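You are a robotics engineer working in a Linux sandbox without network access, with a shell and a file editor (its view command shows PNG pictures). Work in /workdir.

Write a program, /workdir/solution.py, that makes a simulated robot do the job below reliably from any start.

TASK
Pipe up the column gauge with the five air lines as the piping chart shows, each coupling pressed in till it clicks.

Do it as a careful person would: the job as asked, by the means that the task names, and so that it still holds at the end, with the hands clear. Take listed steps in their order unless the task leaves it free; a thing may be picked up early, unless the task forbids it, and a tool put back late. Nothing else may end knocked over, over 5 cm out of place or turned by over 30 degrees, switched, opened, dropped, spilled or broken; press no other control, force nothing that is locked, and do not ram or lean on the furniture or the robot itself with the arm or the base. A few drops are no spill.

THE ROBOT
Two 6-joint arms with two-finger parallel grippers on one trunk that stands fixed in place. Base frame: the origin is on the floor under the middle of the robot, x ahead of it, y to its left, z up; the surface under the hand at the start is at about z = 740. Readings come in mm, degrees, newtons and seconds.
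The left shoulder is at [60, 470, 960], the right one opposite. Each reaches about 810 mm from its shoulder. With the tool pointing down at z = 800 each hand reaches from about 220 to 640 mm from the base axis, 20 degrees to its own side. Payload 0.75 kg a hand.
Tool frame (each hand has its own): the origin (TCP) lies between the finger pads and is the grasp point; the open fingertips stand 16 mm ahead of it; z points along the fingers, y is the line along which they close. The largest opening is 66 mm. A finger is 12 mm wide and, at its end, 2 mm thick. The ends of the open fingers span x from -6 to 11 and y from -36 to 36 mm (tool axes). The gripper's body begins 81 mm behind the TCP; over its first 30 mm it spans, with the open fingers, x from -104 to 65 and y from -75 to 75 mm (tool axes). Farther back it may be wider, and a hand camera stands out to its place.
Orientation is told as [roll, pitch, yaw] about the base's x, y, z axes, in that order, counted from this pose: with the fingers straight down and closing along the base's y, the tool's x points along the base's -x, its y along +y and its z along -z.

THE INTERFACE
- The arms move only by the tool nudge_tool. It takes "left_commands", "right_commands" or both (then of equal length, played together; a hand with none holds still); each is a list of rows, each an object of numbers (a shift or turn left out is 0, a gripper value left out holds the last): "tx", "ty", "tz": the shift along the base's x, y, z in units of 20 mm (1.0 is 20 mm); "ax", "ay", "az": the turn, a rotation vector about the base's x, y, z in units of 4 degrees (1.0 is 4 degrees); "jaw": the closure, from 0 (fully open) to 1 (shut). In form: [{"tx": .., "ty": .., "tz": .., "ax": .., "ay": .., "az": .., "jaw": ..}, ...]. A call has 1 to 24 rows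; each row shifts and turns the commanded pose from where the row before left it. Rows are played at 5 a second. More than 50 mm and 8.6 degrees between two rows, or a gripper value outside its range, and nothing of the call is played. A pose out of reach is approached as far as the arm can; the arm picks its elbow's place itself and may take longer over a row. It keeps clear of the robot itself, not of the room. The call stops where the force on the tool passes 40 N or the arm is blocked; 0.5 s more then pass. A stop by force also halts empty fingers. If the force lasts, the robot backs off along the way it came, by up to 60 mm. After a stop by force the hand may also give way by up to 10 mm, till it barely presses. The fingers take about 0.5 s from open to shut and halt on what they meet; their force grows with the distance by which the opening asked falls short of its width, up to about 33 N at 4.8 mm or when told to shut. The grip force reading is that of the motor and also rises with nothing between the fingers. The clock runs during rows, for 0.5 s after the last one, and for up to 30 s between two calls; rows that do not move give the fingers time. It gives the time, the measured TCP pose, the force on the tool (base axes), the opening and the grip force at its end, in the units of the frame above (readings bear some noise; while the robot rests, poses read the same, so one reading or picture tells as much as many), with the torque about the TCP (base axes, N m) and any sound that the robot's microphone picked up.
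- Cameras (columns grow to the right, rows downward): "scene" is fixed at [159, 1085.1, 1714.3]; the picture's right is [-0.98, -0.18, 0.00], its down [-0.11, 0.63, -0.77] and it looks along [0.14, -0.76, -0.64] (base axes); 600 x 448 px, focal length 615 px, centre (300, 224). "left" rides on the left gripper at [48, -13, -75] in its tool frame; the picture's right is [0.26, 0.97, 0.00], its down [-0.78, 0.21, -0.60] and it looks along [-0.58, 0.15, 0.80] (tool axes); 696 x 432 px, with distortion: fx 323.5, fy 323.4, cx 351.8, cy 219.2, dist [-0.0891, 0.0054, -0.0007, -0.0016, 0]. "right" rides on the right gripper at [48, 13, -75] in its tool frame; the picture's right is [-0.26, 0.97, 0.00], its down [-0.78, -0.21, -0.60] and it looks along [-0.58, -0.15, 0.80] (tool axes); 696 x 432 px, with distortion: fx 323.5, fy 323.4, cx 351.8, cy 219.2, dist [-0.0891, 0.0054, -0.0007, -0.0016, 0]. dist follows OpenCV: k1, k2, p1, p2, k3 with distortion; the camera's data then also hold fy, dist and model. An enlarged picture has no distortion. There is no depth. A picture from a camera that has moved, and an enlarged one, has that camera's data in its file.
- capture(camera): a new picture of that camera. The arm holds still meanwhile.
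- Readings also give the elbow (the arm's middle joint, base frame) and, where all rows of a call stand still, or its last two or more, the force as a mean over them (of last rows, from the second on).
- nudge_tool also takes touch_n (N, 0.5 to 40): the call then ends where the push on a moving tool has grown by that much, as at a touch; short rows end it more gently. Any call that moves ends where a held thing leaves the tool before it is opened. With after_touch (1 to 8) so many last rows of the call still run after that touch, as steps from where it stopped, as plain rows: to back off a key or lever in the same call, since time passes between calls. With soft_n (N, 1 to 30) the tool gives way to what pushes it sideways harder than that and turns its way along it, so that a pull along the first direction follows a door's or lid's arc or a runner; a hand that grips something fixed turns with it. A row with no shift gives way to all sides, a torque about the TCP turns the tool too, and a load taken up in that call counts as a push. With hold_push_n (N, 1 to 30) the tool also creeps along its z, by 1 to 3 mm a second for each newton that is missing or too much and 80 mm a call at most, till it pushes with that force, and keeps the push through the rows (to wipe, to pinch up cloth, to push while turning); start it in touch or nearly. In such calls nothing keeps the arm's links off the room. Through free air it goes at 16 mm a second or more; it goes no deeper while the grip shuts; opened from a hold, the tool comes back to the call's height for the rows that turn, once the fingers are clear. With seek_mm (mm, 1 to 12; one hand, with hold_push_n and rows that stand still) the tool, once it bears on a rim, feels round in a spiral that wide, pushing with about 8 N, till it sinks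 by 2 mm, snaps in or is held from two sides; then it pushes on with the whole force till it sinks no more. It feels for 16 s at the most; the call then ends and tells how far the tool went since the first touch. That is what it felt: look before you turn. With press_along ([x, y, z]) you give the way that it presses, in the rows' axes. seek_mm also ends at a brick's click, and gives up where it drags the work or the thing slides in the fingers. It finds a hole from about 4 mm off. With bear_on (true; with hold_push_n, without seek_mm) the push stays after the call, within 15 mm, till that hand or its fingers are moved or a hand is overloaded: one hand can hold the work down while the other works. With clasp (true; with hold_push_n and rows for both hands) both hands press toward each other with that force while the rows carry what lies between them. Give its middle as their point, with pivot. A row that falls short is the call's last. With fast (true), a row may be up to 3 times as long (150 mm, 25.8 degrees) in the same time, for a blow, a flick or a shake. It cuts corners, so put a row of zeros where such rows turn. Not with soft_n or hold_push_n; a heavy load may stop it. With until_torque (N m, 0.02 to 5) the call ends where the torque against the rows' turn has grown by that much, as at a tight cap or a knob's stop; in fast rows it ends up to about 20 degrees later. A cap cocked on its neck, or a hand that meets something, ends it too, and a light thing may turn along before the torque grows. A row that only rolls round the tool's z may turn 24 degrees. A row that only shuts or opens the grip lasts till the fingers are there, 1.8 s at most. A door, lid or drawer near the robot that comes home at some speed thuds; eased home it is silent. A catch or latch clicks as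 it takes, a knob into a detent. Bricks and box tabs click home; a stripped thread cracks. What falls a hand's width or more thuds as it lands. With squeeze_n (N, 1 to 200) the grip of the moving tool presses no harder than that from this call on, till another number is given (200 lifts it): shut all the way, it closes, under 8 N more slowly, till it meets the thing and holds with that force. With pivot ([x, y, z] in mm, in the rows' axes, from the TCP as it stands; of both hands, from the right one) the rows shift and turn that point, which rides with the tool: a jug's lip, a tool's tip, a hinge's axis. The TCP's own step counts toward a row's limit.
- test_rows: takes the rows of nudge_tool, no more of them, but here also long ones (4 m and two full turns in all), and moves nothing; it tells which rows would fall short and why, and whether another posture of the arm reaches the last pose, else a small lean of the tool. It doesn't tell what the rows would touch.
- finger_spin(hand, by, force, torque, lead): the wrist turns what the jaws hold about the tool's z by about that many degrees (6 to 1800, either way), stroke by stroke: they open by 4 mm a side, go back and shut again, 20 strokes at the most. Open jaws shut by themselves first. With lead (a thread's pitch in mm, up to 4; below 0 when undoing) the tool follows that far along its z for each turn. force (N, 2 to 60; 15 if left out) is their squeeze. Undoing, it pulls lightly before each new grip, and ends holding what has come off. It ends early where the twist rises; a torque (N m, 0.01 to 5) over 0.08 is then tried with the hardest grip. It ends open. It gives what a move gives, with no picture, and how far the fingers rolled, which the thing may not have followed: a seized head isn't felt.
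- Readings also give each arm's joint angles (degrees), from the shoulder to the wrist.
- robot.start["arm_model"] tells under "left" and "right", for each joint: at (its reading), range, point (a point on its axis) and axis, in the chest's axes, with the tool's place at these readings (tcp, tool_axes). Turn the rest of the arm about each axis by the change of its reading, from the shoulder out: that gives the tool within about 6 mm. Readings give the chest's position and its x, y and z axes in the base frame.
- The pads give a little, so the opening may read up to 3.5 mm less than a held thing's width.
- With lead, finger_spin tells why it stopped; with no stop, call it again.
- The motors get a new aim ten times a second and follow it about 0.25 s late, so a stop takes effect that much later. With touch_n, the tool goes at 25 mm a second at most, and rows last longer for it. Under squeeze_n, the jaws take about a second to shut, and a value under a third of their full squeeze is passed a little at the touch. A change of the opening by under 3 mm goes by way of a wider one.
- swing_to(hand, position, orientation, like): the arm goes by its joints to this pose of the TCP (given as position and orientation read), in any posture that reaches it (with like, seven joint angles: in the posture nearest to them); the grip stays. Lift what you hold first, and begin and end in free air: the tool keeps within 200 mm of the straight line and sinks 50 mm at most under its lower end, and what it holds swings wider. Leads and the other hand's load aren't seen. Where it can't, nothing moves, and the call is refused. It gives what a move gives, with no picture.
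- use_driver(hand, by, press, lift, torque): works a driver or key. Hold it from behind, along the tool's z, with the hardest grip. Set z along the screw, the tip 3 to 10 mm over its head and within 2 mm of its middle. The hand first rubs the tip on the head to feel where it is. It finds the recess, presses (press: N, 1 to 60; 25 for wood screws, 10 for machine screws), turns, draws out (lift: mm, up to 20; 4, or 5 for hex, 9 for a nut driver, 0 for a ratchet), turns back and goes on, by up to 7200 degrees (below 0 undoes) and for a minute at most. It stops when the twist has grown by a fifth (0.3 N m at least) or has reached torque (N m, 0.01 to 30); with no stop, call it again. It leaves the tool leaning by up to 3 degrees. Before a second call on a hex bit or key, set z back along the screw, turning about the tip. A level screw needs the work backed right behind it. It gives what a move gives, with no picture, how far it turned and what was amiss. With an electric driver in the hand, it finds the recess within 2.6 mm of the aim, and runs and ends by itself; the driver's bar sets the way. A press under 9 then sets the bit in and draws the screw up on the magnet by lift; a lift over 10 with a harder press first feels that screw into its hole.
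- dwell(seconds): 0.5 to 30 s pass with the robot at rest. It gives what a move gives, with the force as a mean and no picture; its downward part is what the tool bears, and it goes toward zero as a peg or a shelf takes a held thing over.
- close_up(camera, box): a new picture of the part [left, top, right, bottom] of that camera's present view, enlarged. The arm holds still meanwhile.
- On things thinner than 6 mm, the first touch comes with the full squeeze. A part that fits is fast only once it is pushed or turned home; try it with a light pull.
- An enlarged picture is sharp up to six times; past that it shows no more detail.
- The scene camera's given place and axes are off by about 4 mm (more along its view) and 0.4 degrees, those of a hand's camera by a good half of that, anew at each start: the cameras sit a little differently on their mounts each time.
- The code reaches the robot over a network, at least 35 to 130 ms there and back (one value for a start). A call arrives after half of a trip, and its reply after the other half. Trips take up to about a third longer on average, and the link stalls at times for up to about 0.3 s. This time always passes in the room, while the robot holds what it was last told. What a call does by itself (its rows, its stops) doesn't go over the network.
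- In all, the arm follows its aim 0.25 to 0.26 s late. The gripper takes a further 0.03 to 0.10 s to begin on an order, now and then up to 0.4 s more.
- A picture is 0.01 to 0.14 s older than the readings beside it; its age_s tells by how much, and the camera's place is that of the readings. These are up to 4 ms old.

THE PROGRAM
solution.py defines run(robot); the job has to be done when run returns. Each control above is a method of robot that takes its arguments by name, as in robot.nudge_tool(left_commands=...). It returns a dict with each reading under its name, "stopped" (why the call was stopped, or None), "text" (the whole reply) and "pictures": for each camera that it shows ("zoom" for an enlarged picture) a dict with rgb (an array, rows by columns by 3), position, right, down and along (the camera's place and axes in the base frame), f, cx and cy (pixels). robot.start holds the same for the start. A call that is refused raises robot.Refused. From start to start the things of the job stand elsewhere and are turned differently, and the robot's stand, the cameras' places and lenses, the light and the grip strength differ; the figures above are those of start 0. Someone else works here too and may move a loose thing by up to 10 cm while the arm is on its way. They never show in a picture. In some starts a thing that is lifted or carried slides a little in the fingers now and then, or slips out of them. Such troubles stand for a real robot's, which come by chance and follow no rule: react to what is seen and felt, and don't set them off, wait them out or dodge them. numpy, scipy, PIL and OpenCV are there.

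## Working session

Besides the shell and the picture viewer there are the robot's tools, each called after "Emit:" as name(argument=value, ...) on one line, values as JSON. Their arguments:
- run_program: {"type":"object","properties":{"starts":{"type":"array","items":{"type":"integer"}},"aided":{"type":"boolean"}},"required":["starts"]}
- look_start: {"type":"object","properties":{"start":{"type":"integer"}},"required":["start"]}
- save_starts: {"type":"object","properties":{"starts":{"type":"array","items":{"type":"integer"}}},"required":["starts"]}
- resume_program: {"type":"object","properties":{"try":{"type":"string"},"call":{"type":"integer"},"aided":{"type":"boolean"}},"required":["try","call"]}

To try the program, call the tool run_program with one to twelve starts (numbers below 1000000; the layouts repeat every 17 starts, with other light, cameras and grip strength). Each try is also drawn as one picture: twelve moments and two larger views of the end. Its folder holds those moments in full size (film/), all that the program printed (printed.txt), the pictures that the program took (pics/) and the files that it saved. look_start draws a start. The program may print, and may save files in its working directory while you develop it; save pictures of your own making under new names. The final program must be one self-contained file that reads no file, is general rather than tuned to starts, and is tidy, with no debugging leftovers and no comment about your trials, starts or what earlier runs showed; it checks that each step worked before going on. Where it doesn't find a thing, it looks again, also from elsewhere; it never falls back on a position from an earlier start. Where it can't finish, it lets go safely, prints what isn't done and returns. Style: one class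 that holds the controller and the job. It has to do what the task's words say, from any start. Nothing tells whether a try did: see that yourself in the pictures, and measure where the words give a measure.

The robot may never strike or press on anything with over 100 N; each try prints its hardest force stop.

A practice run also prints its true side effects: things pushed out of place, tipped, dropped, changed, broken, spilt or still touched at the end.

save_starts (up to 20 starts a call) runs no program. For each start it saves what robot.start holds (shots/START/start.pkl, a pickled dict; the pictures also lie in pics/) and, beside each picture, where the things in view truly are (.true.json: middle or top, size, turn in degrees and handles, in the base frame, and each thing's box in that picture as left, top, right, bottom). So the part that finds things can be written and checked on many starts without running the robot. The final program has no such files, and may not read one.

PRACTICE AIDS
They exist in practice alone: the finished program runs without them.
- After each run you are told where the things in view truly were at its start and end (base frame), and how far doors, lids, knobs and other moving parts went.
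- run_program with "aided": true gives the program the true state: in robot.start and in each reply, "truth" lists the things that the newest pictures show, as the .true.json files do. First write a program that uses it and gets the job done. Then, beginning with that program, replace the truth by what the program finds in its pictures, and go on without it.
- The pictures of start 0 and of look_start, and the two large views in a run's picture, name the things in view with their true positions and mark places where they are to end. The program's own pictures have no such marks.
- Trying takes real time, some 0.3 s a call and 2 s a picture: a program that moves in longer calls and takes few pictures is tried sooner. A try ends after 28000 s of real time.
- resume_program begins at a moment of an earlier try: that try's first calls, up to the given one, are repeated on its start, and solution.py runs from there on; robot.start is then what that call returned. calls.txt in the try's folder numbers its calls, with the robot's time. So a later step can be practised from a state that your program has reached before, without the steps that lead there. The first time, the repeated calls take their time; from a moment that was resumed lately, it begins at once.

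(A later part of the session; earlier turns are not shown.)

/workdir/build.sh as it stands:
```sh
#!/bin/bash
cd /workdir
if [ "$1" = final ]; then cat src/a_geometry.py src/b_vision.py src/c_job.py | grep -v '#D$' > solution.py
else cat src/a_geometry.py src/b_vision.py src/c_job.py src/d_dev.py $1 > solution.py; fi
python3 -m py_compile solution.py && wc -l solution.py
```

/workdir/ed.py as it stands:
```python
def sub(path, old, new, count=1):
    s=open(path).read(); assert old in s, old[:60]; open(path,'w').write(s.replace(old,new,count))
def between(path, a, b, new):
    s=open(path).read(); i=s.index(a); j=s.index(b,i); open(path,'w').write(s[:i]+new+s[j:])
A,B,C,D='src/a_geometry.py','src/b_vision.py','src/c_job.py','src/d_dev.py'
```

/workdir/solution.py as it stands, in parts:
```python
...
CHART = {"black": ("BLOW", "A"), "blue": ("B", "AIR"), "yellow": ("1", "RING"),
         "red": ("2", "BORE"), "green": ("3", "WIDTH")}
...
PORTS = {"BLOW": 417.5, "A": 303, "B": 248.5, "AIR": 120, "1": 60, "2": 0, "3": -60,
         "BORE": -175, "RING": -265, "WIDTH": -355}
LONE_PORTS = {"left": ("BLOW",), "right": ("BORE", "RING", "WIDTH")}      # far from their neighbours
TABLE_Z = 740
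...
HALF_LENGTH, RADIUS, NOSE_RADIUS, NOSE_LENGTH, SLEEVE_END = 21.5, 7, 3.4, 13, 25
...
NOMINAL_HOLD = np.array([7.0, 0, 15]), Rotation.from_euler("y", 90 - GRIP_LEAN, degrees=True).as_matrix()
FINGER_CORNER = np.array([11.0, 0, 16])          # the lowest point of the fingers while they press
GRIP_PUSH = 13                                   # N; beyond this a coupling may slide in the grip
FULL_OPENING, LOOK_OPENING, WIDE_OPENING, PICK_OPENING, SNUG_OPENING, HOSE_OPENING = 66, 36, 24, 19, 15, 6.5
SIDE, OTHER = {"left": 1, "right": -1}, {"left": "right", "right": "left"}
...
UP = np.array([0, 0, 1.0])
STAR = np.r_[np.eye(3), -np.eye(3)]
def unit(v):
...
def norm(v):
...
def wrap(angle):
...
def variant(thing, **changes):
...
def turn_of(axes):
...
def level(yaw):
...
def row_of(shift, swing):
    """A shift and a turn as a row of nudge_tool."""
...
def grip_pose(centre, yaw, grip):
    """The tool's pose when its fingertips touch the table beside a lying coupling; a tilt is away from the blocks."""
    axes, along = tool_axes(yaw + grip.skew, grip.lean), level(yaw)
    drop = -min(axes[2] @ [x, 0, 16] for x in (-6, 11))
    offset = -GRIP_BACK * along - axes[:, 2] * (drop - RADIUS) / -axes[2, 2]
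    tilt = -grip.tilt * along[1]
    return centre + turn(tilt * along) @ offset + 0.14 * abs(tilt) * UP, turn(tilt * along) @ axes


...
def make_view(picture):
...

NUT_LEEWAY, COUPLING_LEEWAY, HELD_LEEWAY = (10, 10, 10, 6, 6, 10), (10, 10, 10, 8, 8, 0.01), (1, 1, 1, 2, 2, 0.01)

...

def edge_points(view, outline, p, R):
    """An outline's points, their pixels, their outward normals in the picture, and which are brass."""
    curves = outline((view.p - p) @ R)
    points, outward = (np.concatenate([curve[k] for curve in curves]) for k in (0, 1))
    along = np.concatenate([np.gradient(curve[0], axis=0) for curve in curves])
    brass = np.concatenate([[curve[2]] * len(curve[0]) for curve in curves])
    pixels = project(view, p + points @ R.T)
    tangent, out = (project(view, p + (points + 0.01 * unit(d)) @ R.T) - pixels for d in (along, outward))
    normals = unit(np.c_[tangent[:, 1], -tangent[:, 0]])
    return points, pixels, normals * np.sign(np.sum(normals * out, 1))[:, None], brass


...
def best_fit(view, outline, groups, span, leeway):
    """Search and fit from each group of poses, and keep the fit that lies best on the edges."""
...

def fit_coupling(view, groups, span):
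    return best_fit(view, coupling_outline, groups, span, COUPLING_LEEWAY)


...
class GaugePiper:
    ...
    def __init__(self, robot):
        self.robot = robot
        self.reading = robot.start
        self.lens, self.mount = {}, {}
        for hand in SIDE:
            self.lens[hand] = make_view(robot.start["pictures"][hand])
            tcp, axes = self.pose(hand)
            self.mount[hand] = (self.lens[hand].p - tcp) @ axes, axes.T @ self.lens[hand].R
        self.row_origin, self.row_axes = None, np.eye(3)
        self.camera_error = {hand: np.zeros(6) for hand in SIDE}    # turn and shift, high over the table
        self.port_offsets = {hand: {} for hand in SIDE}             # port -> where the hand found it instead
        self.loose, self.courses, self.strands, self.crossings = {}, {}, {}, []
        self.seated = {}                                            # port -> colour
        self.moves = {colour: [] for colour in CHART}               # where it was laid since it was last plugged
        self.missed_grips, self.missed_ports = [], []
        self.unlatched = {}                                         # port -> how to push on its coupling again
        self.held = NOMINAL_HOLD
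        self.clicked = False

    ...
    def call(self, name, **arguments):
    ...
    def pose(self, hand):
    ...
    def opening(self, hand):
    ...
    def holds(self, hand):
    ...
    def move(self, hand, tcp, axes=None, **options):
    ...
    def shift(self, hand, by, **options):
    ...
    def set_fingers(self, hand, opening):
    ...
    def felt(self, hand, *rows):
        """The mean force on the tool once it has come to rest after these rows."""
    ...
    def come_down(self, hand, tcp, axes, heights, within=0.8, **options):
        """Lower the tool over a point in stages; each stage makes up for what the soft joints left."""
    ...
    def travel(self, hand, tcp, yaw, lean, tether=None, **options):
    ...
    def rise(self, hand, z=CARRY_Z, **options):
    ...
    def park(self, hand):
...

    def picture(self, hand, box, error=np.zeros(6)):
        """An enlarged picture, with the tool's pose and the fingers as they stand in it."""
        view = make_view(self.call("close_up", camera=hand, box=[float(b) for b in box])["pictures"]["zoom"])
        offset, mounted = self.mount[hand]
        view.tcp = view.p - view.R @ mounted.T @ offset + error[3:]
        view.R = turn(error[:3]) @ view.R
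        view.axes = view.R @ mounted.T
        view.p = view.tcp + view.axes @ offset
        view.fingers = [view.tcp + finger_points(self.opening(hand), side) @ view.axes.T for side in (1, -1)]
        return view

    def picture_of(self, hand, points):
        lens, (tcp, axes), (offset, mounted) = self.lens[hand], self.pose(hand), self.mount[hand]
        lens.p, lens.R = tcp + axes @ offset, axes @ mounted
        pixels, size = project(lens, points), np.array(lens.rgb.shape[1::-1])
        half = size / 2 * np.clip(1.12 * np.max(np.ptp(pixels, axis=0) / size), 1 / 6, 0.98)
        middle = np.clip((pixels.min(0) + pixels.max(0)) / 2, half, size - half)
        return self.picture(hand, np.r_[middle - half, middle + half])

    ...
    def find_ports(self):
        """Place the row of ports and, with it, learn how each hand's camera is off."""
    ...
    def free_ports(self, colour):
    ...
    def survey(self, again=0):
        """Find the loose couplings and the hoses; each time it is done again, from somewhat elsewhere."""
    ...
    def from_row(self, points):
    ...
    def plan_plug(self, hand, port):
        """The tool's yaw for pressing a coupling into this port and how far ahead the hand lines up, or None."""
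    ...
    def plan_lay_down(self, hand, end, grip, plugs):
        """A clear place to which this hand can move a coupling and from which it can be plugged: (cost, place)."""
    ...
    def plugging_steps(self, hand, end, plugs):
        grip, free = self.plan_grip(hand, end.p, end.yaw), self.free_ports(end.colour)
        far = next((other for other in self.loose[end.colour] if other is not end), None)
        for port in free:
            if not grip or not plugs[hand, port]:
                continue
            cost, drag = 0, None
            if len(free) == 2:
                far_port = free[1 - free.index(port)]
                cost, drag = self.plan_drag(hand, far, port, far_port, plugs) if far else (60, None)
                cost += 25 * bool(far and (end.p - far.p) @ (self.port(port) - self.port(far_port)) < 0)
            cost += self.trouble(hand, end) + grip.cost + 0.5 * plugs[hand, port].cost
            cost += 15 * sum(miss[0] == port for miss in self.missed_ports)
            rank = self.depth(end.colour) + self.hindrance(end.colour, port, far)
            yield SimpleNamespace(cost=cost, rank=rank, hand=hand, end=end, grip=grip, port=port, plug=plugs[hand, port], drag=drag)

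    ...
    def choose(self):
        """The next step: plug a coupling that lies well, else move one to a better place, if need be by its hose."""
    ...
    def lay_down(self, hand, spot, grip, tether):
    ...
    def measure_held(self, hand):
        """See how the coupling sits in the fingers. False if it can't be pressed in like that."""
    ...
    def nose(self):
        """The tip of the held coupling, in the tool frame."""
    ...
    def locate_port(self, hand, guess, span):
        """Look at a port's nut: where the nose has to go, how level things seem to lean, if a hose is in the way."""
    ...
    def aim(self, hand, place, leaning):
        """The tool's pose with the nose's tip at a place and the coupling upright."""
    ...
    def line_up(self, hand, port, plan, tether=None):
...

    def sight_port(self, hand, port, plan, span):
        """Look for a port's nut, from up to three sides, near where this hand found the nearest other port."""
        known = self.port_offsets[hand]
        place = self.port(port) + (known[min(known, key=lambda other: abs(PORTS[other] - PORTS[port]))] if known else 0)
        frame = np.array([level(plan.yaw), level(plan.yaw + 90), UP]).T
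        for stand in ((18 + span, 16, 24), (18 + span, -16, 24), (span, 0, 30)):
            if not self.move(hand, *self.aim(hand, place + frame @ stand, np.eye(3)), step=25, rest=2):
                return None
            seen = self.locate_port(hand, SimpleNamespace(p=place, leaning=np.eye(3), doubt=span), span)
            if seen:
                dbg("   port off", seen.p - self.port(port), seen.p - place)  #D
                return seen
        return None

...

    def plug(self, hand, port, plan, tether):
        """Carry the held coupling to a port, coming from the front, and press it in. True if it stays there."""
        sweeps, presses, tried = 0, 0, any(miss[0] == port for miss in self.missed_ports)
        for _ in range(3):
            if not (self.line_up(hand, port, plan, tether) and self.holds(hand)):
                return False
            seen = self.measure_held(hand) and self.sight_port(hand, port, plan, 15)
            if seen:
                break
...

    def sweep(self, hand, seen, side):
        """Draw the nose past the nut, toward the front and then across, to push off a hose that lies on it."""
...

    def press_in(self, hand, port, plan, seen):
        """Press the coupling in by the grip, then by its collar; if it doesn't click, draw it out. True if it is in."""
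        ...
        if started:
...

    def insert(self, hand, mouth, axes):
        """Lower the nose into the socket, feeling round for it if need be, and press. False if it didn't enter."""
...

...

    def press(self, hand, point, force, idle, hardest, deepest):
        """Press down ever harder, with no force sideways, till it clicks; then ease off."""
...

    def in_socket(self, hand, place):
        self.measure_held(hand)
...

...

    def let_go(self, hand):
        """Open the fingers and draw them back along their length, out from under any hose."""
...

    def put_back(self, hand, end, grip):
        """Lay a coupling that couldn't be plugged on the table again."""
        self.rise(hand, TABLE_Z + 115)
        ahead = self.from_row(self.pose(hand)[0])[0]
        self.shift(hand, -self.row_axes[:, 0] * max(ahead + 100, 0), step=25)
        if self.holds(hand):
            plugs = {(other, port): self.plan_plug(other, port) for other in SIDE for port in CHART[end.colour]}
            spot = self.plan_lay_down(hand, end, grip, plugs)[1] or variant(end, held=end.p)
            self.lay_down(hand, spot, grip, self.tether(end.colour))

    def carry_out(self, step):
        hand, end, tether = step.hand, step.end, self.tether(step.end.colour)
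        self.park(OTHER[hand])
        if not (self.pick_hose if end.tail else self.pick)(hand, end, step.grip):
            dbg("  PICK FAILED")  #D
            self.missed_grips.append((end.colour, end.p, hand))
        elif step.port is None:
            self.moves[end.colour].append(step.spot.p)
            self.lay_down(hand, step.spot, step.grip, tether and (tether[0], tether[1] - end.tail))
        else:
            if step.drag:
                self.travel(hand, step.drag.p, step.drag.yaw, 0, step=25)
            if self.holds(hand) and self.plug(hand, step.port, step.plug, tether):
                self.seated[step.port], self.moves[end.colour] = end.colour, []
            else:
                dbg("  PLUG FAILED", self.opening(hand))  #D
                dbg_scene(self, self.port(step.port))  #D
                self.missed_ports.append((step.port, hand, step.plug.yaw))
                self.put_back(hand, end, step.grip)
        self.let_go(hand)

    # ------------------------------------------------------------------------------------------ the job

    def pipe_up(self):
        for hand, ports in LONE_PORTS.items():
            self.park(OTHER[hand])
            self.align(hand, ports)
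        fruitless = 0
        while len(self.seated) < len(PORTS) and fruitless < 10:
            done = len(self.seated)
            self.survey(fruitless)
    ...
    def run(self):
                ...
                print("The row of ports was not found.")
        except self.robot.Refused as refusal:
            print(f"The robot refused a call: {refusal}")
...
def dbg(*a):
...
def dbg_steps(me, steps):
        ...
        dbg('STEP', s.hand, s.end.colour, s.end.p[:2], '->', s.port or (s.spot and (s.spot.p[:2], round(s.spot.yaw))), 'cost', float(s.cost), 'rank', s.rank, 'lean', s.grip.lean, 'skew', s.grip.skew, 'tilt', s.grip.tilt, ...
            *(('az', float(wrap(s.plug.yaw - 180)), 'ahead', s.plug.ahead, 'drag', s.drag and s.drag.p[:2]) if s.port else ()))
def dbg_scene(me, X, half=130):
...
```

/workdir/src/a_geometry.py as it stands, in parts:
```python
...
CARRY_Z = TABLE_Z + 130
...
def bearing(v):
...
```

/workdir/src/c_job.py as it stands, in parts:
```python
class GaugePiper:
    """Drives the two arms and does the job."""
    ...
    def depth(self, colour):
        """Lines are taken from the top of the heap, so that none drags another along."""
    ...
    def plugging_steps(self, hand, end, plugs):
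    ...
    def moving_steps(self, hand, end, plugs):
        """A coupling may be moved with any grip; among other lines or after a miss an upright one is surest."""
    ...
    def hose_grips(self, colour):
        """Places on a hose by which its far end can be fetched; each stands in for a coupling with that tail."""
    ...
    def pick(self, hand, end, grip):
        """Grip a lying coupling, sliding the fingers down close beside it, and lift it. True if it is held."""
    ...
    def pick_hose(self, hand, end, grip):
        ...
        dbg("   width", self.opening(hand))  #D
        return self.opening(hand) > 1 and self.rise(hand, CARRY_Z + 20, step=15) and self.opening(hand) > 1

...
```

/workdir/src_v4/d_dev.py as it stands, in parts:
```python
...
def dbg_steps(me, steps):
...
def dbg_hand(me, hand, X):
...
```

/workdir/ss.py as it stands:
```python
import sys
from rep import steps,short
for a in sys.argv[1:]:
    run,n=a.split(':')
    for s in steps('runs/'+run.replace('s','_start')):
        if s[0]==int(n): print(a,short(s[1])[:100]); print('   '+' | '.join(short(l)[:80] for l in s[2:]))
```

View /workdir/v/m.jpg

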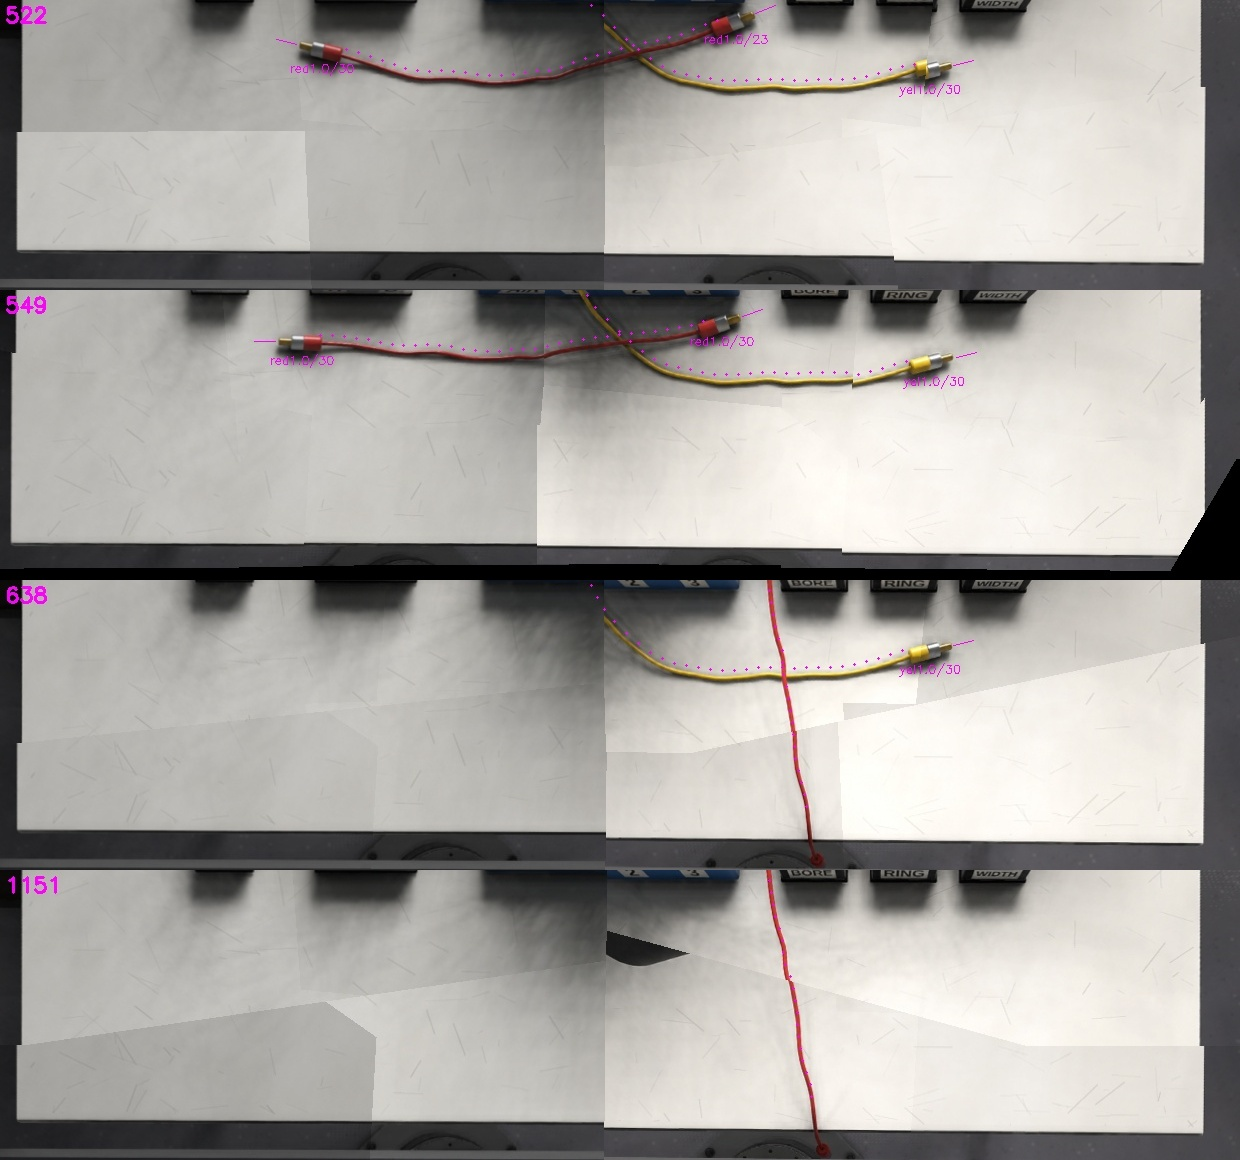

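View /workdir/runs/030_start211/film.png

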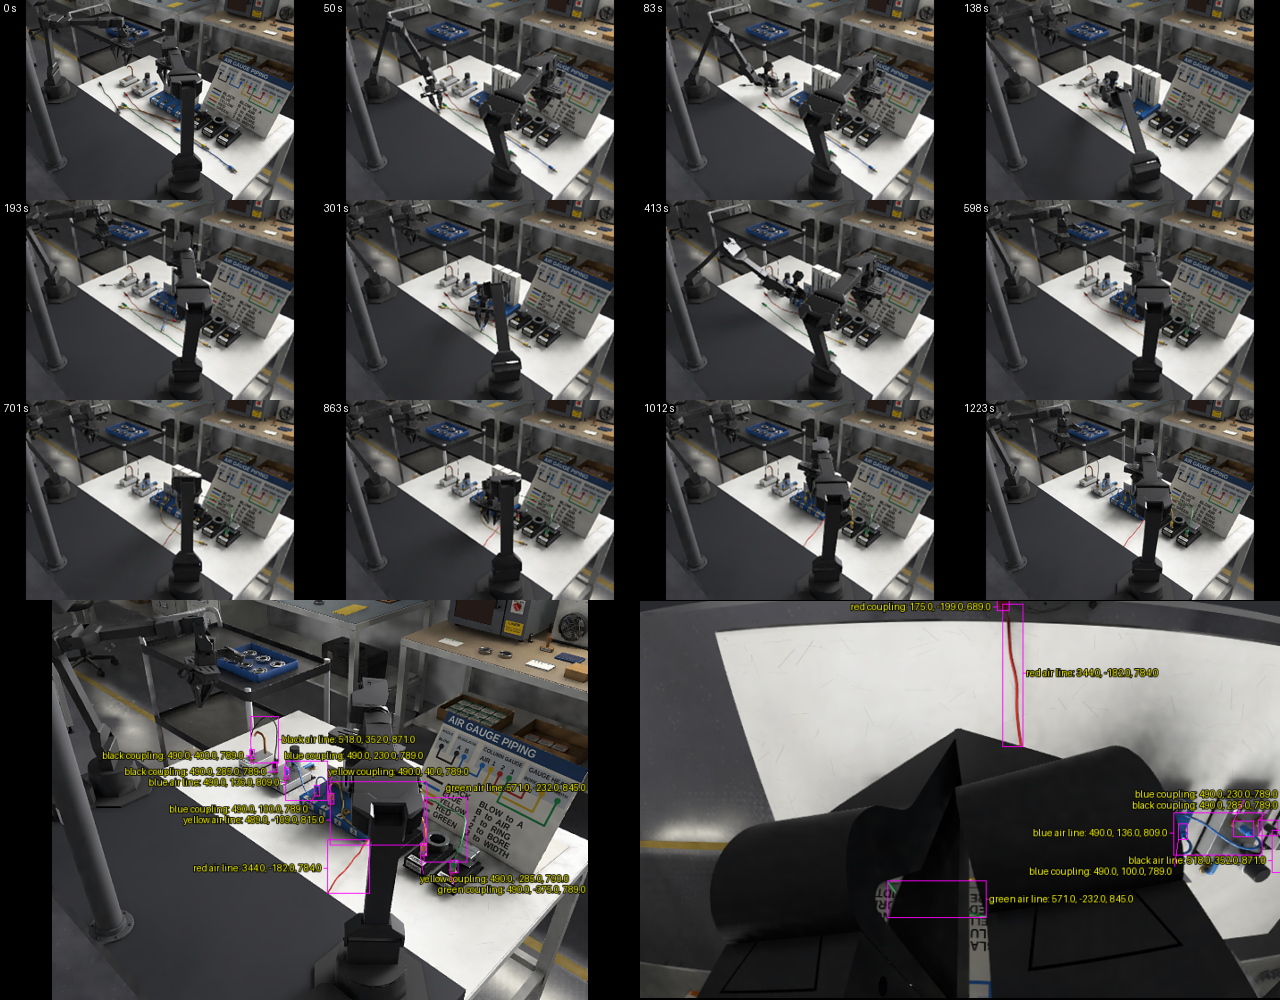

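```bash
cd /workdir && ls runs/030_start211/pics | grep png | awk -F_ '$1>640 && $1<745' | tr '\n' ' '; python3 ss.py 030s215:881; grep -h -A12 "^   hose" runs/02[36]*/log.txt | grep -E "width|touch" | head -30
```

```text
648_zoom.png 682_zoom.png 683_zoom.png 684_zoom.png 685_zoom.png 687_zoom.png 688_zoom.png 689_zoom.png 690_zoom.png 694_zoom.png 698_zoom.png 713_zoom.png 714_zoom.png 715_zoom.png 716_zoom.png 718_zoom.png 719_zoom.png 720_zoom.png 721_zoom.png 724_zoom.png 727_zoom.png 743_zoom.png 744_zoom.png 030s215:881 STEP left black [423.7 222.4] -> (array([351.4, 439.6]), 153) cost 67.4 rank 0.0 lean 0 skew 0 tilt 
   hose [9.9 -6.1 0. ] | down miss [-0.3 -0.1 -0.2] 0 | hose [10.2 -5.2 0. ] | down miss [1.2 -1.2 1.7] 2 | down miss [-0.7 0.2 -2. ] 1 | touch [1.6 -0.8 1.2] True [-2.4, 1.1, 6.0] | touch [0.9 -0.2 1.2] True [-2.1, 0.6, -0.6] | width 2.0
   touch [-0.4  1.4  0.6] True [-0.5, -0.6, 0.1]
   touch [-1.2  0.9  0.7] True [0.1, 0.0, 2.4]
   width 2.0
```

```bash
cd /workdir && for f in runs/0{23,26,30}*/log.txt; do grep -A4 "^ALIGN" $f | grep -E "nut|port off" | sed -E 's/ +/ /g; s/(nut [0-9.]+).*/\1/; s/(port off \[[^]]*\]).*/\1/' | tr '\n' ' '; echo; done
```

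```text
 nut 1.00  port off [-9.5 16.4 -9.7]  nut 0.79  port off [12.4 25.5 5.8] 
 nut 1.00  port off [9.8 2.6 2.2]  nut 0.77  port off [-9.3 -0. -5.7] 
 nut 1.00  port off [ 3. 23. -13.9]  nut 0.83  port off [ 17.3 -26. -7.5] 
 nut 0.99  port off [ 1.7 17. 1.6]  nut 0.79  port off [ 2.2 -13.7 -2. ] 
 nut 1.00  port off [-5.6 -8.4 -5.5]  nut 0.87  port off [ 1.2 17.5 -1.8] 
 nut 1.00  port off [ -2.8 -21.1 -1. ]  nut 0.99  port off [-4. 6.1 -1. ] 
 nut 1.00  port off [ -3.5 -17.5 3. ]  nut 0.69  port off [-4.5 3.6 -5.6] 
 nut 1.00  port off [-14.4 -16.9 -14.2]  nut 0.99  port off [-15.8 1.8 -7.4] 
 nut 0.97  port off [-12. 6.6 -8.2]  nut 0.88  port off [ -3.5 -4.2 -14.1] 
 nut 1.00  port off [ 1.5 13.4 -4.4]  nut 0.87  port off [-0.2 10.9 -4.7] 
 nut 1.00  port off [ 8.6 14.7 -1.7]  nut 0.36  nut 0.88  port off [-4. 7.7 -3.3] 
 nut 1.00  port off [-4.8 -5. -4.7]  nut 0.92  port off [11.3 -5. -3.3] 
 nut 0.99  port off [ 3.9 13. -5.2]  nut 0.75  port off [ 9.8 -2.5 -5.9] 
 nut 1.00  port off [-15.7 -20.2 -14.5]  nut 0.86  port off [-19.2 4.1 -9.4] 
 nut 1.00  port off [-10.9 0.9 -9.1]  nut 0.82  port off [ -3.2 -3.3 -10.1] 
 nut 1.00  port off [ 1. 9.5 -4.2]  nut 0.86  port off [-0.3 10.3 -6.4] 
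 nut 0.99  port off [ 6.3 18.5 2. ]  nut 0.87  port off [ 19. -11. -1.9] 
 nut 0.59  port off [ -1.2 -19.9 1.5]  nut 0.63  port off [-0.8 6.5 1.2] 
 nut 1.00  port off [ 3.7 -3.2 0.7]  nut 1.00  port off [-6.9 8.5 0.2] 
 nut 1.00  port off [ 1. -9.4 -1.5]  nut 0.89  port off [-7.2 -6.4 -9.2] 
 nut 1.00  port off [ 3.3 -6. 0.7]  nut 0.75  port off [-5.1 6.8 -1.8] 
 nut 1.00  port off [ 0.3 -12.9 3.1]  nut 0.81  port off [-7.7 6.3 -4.9] 
 nut 1.00  port off [-11. 15.6 -9.7]  nut 0.93  port off [ 9.2 23.6 2.3] 
 nut 1.00  port off [-3.9 -7.9 -7.5]  nut 0.75  port off [14.7 -9.2 -3.4] 
 nut 0.99  port off [ 1.3 18.5 -8.3]  nut 0.85  port off [ 6.3 -6.8 -7.4] 
 nut 0.57  port off [ 4.9 -38.8 -25.4]  nut 0.79  port off [-10.7 -0. -12.5] 
 nut 0.94  port off [-11. -1.8 -8.3]  nut 0.80  port off [ 0.5 -6. -10.4] 
 nut 1.00  port off [ 2.9 11.7 -3.5]  nut 0.39  nut 0.59  port off [-0.2 14.3 -2.1] 
 nut 1.00  port off [ 6.1 15.2 0. ]  nut 0.76  port off [ 22.7 -14.3 -5.6] 
 nut 1.00  port off [ -3.1 -19.2 2.2]  nut 0.93  port off [-8. 7.4 -0.8] 
 nut 1.00  port off [ 4.5 -3.1 4. ]  nut 0.66  port off [-3.6 10.3 -1.4] 
 nut 1.00  port off [ 1.8 -14.8 -0.6]  nut 0.76  port off [ -5.3 -5.3 -10.3] 
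 nut 1.00  port off [ 4. -6.2 1.5]  nut 0.93  port off [-3.5 9.6 -1.3] 
 nut 1.00  port off [ 0.2 -12.4 3. ]  nut 0.76  port off [ 4.1 -2.4 -8.6] 
 nut 1.00  port off [ -8.5 18.8 -10.8]  nut 0.84  port off [ 5.1 23.8 1.7] 
 nut 1.00  port off [13.4 12.3 -2.8]  nut 0.68  port off [-0.4 12.7 -2.7] 
```

```bash
cd /workdir && python3 - <<'E'
from ed import *
# geometry
sub(A,"FINGER_CORNER = np.array([11.0, 0, 16])          # the lowest point of the fingers while they press",
"FINGER_HEEL = np.array([-2, 0, 16.6])            # the corner of the fingertips that is lowest while they pick\nFINGER_CORNER = np.array([7.8, 0, 16.6])         # and the one that is lowest while they press")
sub(A,"drop = -min(axes[2] @ [x, 0, 16] for x in (-6, 11))","drop = -min(axes[2] @ FINGER_HEEL, axes[2] @ FINGER_CORNER)")
# vision
sub(B,"NUT_LEEWAY, COUPLING_LEEWAY, HELD_LEEWAY = (10, 10, 10, 6, 6, 10), (10, 10, 10, 8, 8, 0.01), (1, 1, 1, 2, 2, 0.01)",
"NUT_LEEWAY, COUPLING_LEEWAY = (10, 10, 10, 6, 6, 10), (10, 10, 10, 8, 8, 0.01)\nHELD_LEEWAY, FINGER_LEEWAY = (1, 1, 1, 2, 2, 0.01), (10, 10, 10, 0.3, 0.3, 0.3)")
sub(B,'''def edge_points(view, outline, p, R):''','''def finger_outline(eye):
    """The ends of the fully open fingers and the two edges that run back from each, in the tool frame."""
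    edges = np.array([((-1.9, 33.4, 16.6), (7.8, 33.4, 16.6), (0, 0, 1)),
                      ((-1.9, 33.4, 16.6), (-16, 37.3, -24), (-1, 0, 0)),
                      ((7.8, 36.8, 16.6), (14.3, 48.9, -14), (1, 0, 0))])
    return [(np.linspace(first, last, 26)[2:-2], np.tile(outward, (22, 1)), False)
            for side in (1, -1) for first, last, outward in edges * [1, side, 1]]


def edge_points(view, outline, p, R):''')
sub(B,'''def fit_coupling(view, groups, span):''','''def along_sight(view, place, axes, depths):
    """A group of poses for each depth, shifted by it along the line of sight."""
    return [[(place + depth * unit(place - view.p), axes)] for depth in depths]


def fit_coupling(view, groups, span):''')
# job
sub(C,'''        self.row_origin, self.row_axes = None, np.eye(3)
''','''        self.eye = {hand: self.mount[hand][0] for hand in SIDE}     # where each camera really sits on its hand
        self.row_origin, self.row_axes = None, np.eye(3)
''')
sub(C,"        self.unlatched = {}                                         # port -> how to push on its coupling again","        self.unlatched = {}                                         # port -> the step that left its coupling so")
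sub(C,"view.p = view.tcp + view.axes @ offset","view.p = view.tcp + view.axes @ self.eye[hand]")
sub(C,'''        lens, (tcp, axes), (offset, mounted) = self.lens[hand], self.pose(hand), self.mount[hand]
        lens.p, lens.R = tcp + axes @ offset, axes @ mounted''','''        lens, (tcp, axes) = self.lens[hand], self.pose(hand)
        lens.p, lens.R = tcp + axes @ self.eye[hand], axes @ self.mount[hand][1]''')
sub(C,'''    def picture(self, hand, box, error=np.zeros(6)):''','''    def calibrate(self, hand):
        """Learn from the outline of the open fingers where the hand's camera really sits."""
        for _ in range(2):
            self.set_fingers(hand, FULL_OPENING)
            view = make_view(self.call("capture", camera=hand)["pictures"][hand])
            fit = best_fit(view, finger_outline, along_sight(view, *self.pose(hand), range(-9, 10, 3)), 8, FINGER_LEEWAY)
            dbg("EYE", hand, "%.2f" % fit.share, self.eye[hand] - (view.p - fit.p) @ fit.R)  #D
            if fit.share > 0.75:
                self.eye[hand] = (view.p - fit.p) @ fit.R
                return
            self.shift(hand, [-40, 60 * SIDE[hand], 0], rest=2)

    def picture(self, hand, box, error=np.zeros(6)):''')
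between(C,"    def sight_port(self, hand, port, plan, span):","    def plug(self",'''    def sightings(self, hand, port, plan, span):
        """Look for a port's nut from three sides in turn, near where this hand found the nearest other port."""
        known = self.port_offsets[hand]
        place = self.port(port) + (known[min(known, key=lambda other: abs(PORTS[other] - PORTS[port]))] if known else 0)
        frame = np.array([level(plan.yaw), level(plan.yaw + 90), UP]).T
        for stand in ((18 + span, 16, 24), (18 + span, -16, 24), (span, 0, 30)):
            if not self.move(hand, *self.aim(hand, place + frame @ stand, np.eye(3)), step=25, rest=2):
                return
            seen = self.locate_port(hand, SimpleNamespace(p=place, leaning=np.eye(3), doubt=span), span)
            if seen:
                dbg("   port off", seen.p - self.port(port), seen.p - place)  #D
                yield seen

    def sight_port(self, hand, port, plan):
        return next(self.sightings(hand, port, plan, 15), None)

    def align(self, hand):
        """Learn how far off the hand is in the posture for pressing, at a port that can't be taken for another."""
        offsets, self.held = self.port_offsets[hand], NOMINAL_HOLD
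        for port in LONE_PORTS[hand]:
            plan = self.plan_plug(hand, port)
            dbg("ALIGN", hand, port, plan)  #D
            if offsets or port in self.seated or not (plan and self.line_up(hand, port, plan)):
                continue
            for seen in self.sightings(hand, port, plan, 35):
                offsets[port] = seen.p - self.port(port)
                again = self.sight_port(hand, port, plan)
                if again:
                    offsets[port] = again.p - self.port(port)
                    break
                offsets.clear()
            self.line_up(hand, port, plan)

''')
between(C,"    def plug(self","    def sweep(self",'''    def plug(self, step):
        """Carry the held coupling to its port, coming from the front, and press it in. True if it stays there."""
        hand, port = step.hand, step.port
        sweeps, presses, tried = 0, 0, any(miss[0] == port for miss in self.missed_ports)
        for _ in range(3):
            if not (self.line_up(hand, port, step.plan, self.tether(step.end.colour)) and self.holds(hand)):
                return False
            seen = self.measure_held(hand) and self.sight_port(hand, port, step.plan)
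            if seen:
                break
            self.missed_ports.append((port, hand, step.plan.yaw))
            self.rise(hand, TABLE_Z + 115)
            step.plan = self.plan_plug(hand, port)
        while seen and presses < 4:
            if not (self.come_down(hand, *self.aim(hand, seen.p, seen.leaning), (18, 11), within=2.5) and self.holds(hand)):
                return False
            seen = (self.locate_port(hand, seen, 5) or seen.covered and sweeps < 3 and seen
                    or self.sight_port(hand, port, step.plan))
            if not seen or seen.covered and sweeps >= 3 and not tried:
                return False
            if seen.covered and sweeps < 3 or presses > sweeps + 1:
                self.sweep(hand, seen, (-1)**sweeps * SIDE[hand])
                sweeps += 1
            elif self.press_in(step, seen):
                self.port_offsets[hand][port] = seen.p - self.port(port)
                return True
            elif not (self.holds(hand) and self.measure_held(hand)):
                return False
            else:
                presses += 1
        return False

''')
between(C,"    def press_in(self","    def insert(self",'''    def press_in(self, step, seen):
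        """Press the coupling in by the grip and then, if it hasn't clicked, by its collar. True if it is in."""
        hand = step.hand
        mouth, axes = self.aim(hand, seen.p, seen.leaning)
        self.clicked = False
        entered = self.insert(hand, mouth, axes)
        if self.clicked:
            return True
        if not entered or self.holds(hand) and not self.in_socket(hand, seen):
            self.move(hand, mouth + 15 * UP, step=6)
            dbg("   pulled", self.pose(hand)[0] - mouth, self.reading[hand + "_contact_force"])  #D
            if not entered or self.holds(hand) and self.pose(hand)[0][2] > mouth[2]:
                return False
        collar = mouth + (axes @ (self.nose() - FINGER_CORNER)) @ seen.leaning + (2 * HALF_LENGTH - 9) * UP
        step.stand = SimpleNamespace(collar=collar, axes=axes, leaning=seen.leaning, onward=-level(step.plan.yaw))
        return self.finish(step)

    def finish(self, step):
        """Push home a coupling that stands in its socket; if it won't click, draw it out. True if it stays there."""
        hand, stand = step.hand, step.stand
        for overlap, hardest in ((3, 24), (6, 30), (4, 30)):
            self.locate_collar(hand, stand)
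            self.push_home(hand, stand.collar + overlap * stand.onward, stand.axes, hardest)
            if self.clicked:
                return True
        if self.draw_out(hand, stand) or not self.locate_collar(hand, stand):
            return False
        self.unlatched[step.port] = step
        return True

''')
between(C,"    def in_socket(self","    def let_go(self",'''    def in_socket(self, hand, seen):
        """Whether the held coupling stands upright in the socket, deep enough to stay when it is let go."""
        self.measure_held(hand)
        tcp, axes = self.pose(hand)
        tip, tilt = tcp + axes @ self.nose() - seen.p, np.degrees(norm((axes @ self.held[1][:, 2] @ seen.leaning)[:2]))
        dbg("   socket", tip, tilt)  #D
        return norm(tip[:2]) < 7 and tip[2] < -5 and tilt < 12

    def locate_collar(self, hand, stand):
        """Look from over it at a coupling that stands in a socket, and note where its collar is. False if not seen."""
        self.set_fingers(hand, WIDE_OPENING)
        self.come_down(hand, stand.collar, stand.axes, (12, 7), within=3)
        tcp, axes = self.pose(hand)
        middle = tcp + axes @ FINGER_CORNER + stand.leaning @ (stand.collar - tcp - HALF_LENGTH * UP)
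        view = self.picture_of(hand, middle + np.r_[13 * STAR + 16 * UP, 13 * STAR - 12 * UP])
        upright = stand.leaning @ np.diag([1, -1, -1])
        fit = fit_coupling(view, along_sight(view, middle, upright, (-8, -4, 0, 4, 8)), 9)
        corner = view.tcp + view.axes @ FINGER_CORNER
        collar = view.tcp + (fit.p - HALF_LENGTH * fit.R[:, 2] - corner) @ stand.leaning
        dbg("   collar %.2f" % fit.share, collar - stand.collar, turn_of(upright.T @ fit.R))  #D
        if fit.share > 0.5:
            stand.collar = collar
        return fit.share > 0.4

    def push_home(self, hand, collar, axes, hardest):
        """Push on the back of the collar, with a finger on each side of the hose; this can't slide as a grip does."""
        self.come_down(hand, collar, axes, (7,))
        self.set_fingers(hand, HOSE_OPENING)
        self.come_down(hand, collar, axes, (3,))
        force = idle = self.felt(hand)
        for _ in range(8):
            miss = collar - self.pose(hand)[0]
            if self.clicked or force[2] > idle[2] + 5 or miss[2] > 6:
                break
            force = self.felt(hand, row_of(miss * [0.5, 0.5, 0] - 2.5 * UP, 0 * UP))
        dbg("   top", self.pose(hand)[0] - collar, force)  #D
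        self.press(hand, FINGER_CORNER, force, idle, hardest, 10)

    def draw_out(self, hand, stand):
        """Take hold of a coupling that stands in its socket and lift it out. True if it is free in the fingers."""
        self.locate_collar(hand, stand)
        tcp = stand.collar + 3 * stand.onward - 16 * UP
        self.come_down(hand, tcp, stand.axes, (14, 6, 0), within=1.5)
        self.set_fingers(hand, 0)
        dbg("   again", self.opening(hand))  #D
        for _ in range(2):
            if self.holds(hand):
                self.move(hand, tcp + 24 * UP, step=6)
        dbg("   drawn", self.pose(hand)[0] - tcp, self.reading[hand + "_contact_force"], self.opening(hand))  #D
        if self.holds(hand) and self.pose(hand)[0][2] > tcp[2] + 16:
            return True
        self.move(hand, tcp + 2 * UP, step=6, touch_n=10)
        return False

''')
between(C,"    def put_back(self","    # ------------------------------------------------------------------------------------------ the job",'''    def put_back(self, hand, end, grip):
        """Lay a coupling that couldn't be plugged on the table again."""
        self.rise(hand, TABLE_Z + 115)
        ahead = self.from_row(self.pose(hand)[0])[0]
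        self.shift(hand, -self.row_axes[:, 0] * max(ahead + 100, 0), step=25)
        if self.holds(hand):
            plugs = {(other, port): self.plan_plug(other, port) for other in SIDE for port in CHART[end.colour]}
            spot = self.plan_lay_down(hand, end, grip, plugs)[1] or variant(end, held=end.p)
            self.lay_down(hand, spot, grip, self.tether(end.colour))

    def conclude(self, step, plugged):
        if plugged:
            self.seated[step.port], self.moves[step.end.colour] = step.end.colour, []
            if len(self.free_ports(step.end.colour)) == 1: dbg_scene(self, self.port(step.port) + [-80, 0, 50], 260)  #D
        else:
            dbg("  PLUG FAILED", self.opening(step.hand))  #D
            dbg_scene(self, self.port(step.port))  #D
            self.missed_ports.append((step.port, step.hand, step.plan.yaw))
            if self.holds(step.hand):
                self.put_back(step.hand, step.end, step.grip)

    def carry_out(self, step):
        hand, end, tether = step.hand, step.end, self.tether(step.end.colour)
        self.park(OTHER[hand])
        if not (self.pick_hose if end.tail else self.pick)(hand, end, step.grip):
            dbg("  PICK FAILED")  #D
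            self.missed_grips.append((end.colour, end.p, hand))
        elif step.port is None:
            self.moves[end.colour].append(step.spot.p)
            self.lay_down(hand, step.spot, step.grip, tether and (tether[0], tether[1] - end.tail))
        else:
            if step.drag:
                self.travel(hand, step.drag.p, step.drag.yaw, 0, step=25)
            self.conclude(step, self.holds(hand) and self.plug(step))
        self.let_go(hand)

    def latch(self, port):
        """Go back to a coupling that stuck in its socket; what was caught under it may be gone by now."""
        step = self.unlatched.pop(port)
        hand, self.clicked = step.hand, False
        del self.seated[port]
        dbg("STEP", hand, "latch", port)  #D
        self.park(OTHER[hand])
        self.set_fingers(hand, LOOK_OPENING)
        self.line_up(hand, port, step.plan)
        self.move(hand, step.stand.collar + 12 * UP, step.stand.axes, step=15)
        self.conclude(step, self.finish(step) or self.holds(hand) and self.plug(step))
        self.let_go(hand)

''')
between(C,"    def pipe_up(self):","        except self.robot.Refused",'''    def progress(self):
        return len(self.seated) - len(self.unlatched)

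    def pipe_up(self):
        for hand in SIDE:
            self.park(OTHER[hand])
            self.align(hand)
        fruitless = 0
        while self.progress() < len(PORTS) and fruitless < 10:
            before = self.progress()
            self.survey(fruitless)
            step = self.choose()
            if step:
                self.carry_out(step)
            elif self.unlatched:
                self.latch(next(iter(self.unlatched)))
            fruitless = 0 if self.progress() > before else fruitless + 1

    def run(self):
        try:
            for hand in SIDE:
                self.calibrate(hand)
            if self.find_ports():
                self.pipe_up()
            else:
                print("The row of ports was not found.")
''')
sub(C,"port=port, plug=plugs[hand, port], drag=drag","port=port, plan=plugs[hand, port], drag=drag")
sub(D,"wrap(s.plug.yaw - 180)), 'ahead', s.plug.ahead","wrap(s.plan.yaw - 180)), 'ahead', s.plan.ahead")
E
./build.sh; grep -n "step.plug\|\.plug\b" solution.py
```

```text
1676 solution.py
1565:            self.conclude(step, self.holds(hand) and self.plug(step))
1578:        self.conclude(step, self.finish(step) or self.holds(hand) and self.plug(step))
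```

```bash
cd /workdir && python3 - <<'E'
from ed import *
sub(C,"tcp = stand.collar + 3 * stand.onward - 16 * UP","tcp = stand.collar + 3 * stand.onward - 22 * UP")
sub(C,'''        for hand in SIDE:
            self.park(OTHER[hand])
            self.align(hand)
        fruitless = 0''','''        fruitless = 0''')
sub(C,'''        self.park(OTHER[hand])
        if not (self.pick_hose''','''        self.park(OTHER[hand])
        if step.port and not self.port_offsets[hand]:
            self.align(hand)
        if not (self.pick_hose''')
sub(C,'''            plan = self.plan_plug(hand, port)
            dbg("ALIGN", hand, port, plan)  #D
            if offsets or port in self.seated or not (plan and self.line_up(hand, port, plan)):
                continue
''','''            plan = self.plan_plug(hand, port)
            if offsets or port in self.seated or not (plan and self.line_up(hand, port, plan)):
                continue
            dbg("   ALIGN", hand, port)  #D
''')
sub(C,'''        return self.opening(hand) > 1 and self.rise(hand, CARRY_Z + 20, step=15) and self.opening(hand) > 1''','''        dbg_scene(self, tcp + 25 * UP, 90); dbg_hand(self, hand, tcp)  #D
        lifted = self.rise(hand, CARRY_Z + 20, step=15)
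        dbg_scene(self, tcp + 70 * UP, 200); dbg("   then", self.opening(hand))  #D
        return lifted''')
E
cat > x/e10.py <<'E'


def pipe_up(me):
    me.survey()
    colour = min(('yellow', 'green', 'red'), key=lambda c: me.depth(c) + 50 * (c == 'red') + 200 * (len(me.loose[c]) < 2))
    plugs = {(hand, port): me.plan_plug(hand, port) for hand in SIDE for port in PORTS}
    steps = [s for e in me.loose[colour] for h in SIDE for s in me.plugging_steps(h, e, plugs)]
    dbg_steps(me, steps); me.carry_out(min(steps, key=lambda s: s.cost + s.rank))
    if not me.tether(colour): return
    me.survey()
    if not me.loose[colour]: return
    end = me.loose[colour][0]; port = me.tether(colour)[0]
    steps = [s for h in SIDE for s in me.moving_steps(h, end, plugs)]
    s = min(steps, key=lambda s: s.cost + s.rank); me.park(OTHER[s.hand])
    if not me.pick(s.hand, end, s.grip): dbg('no pick'); return
    y = port[1] + np.clip(end.p[1] - port[1], -90, 90)
    me.travel(s.hand, np.array([me.row_origin[0] - 325, y, 890]), bearing([-325, y - port[1]]), 20, step=25)
    me.shift(s.hand, -100 * UP, step=20); me.let_go(s.hand)
    for k in range(4):
        me.survey(k)
        if me.loose[colour]: dbg('FOUND'); break
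        steps = [s for e in me.hose_grips(colour) for h in SIDE for s in me.moving_steps(h, e, plugs)]
        if not steps: dbg('no steps'); continue
        dbg_steps(me, steps); me.carry_out(min(steps, key=lambda s: s.cost + s.rank))
GaugePiper.pipe_up = pipe_up
E
./build.sh x/e10.py
```

```text
1703 solution.py
```

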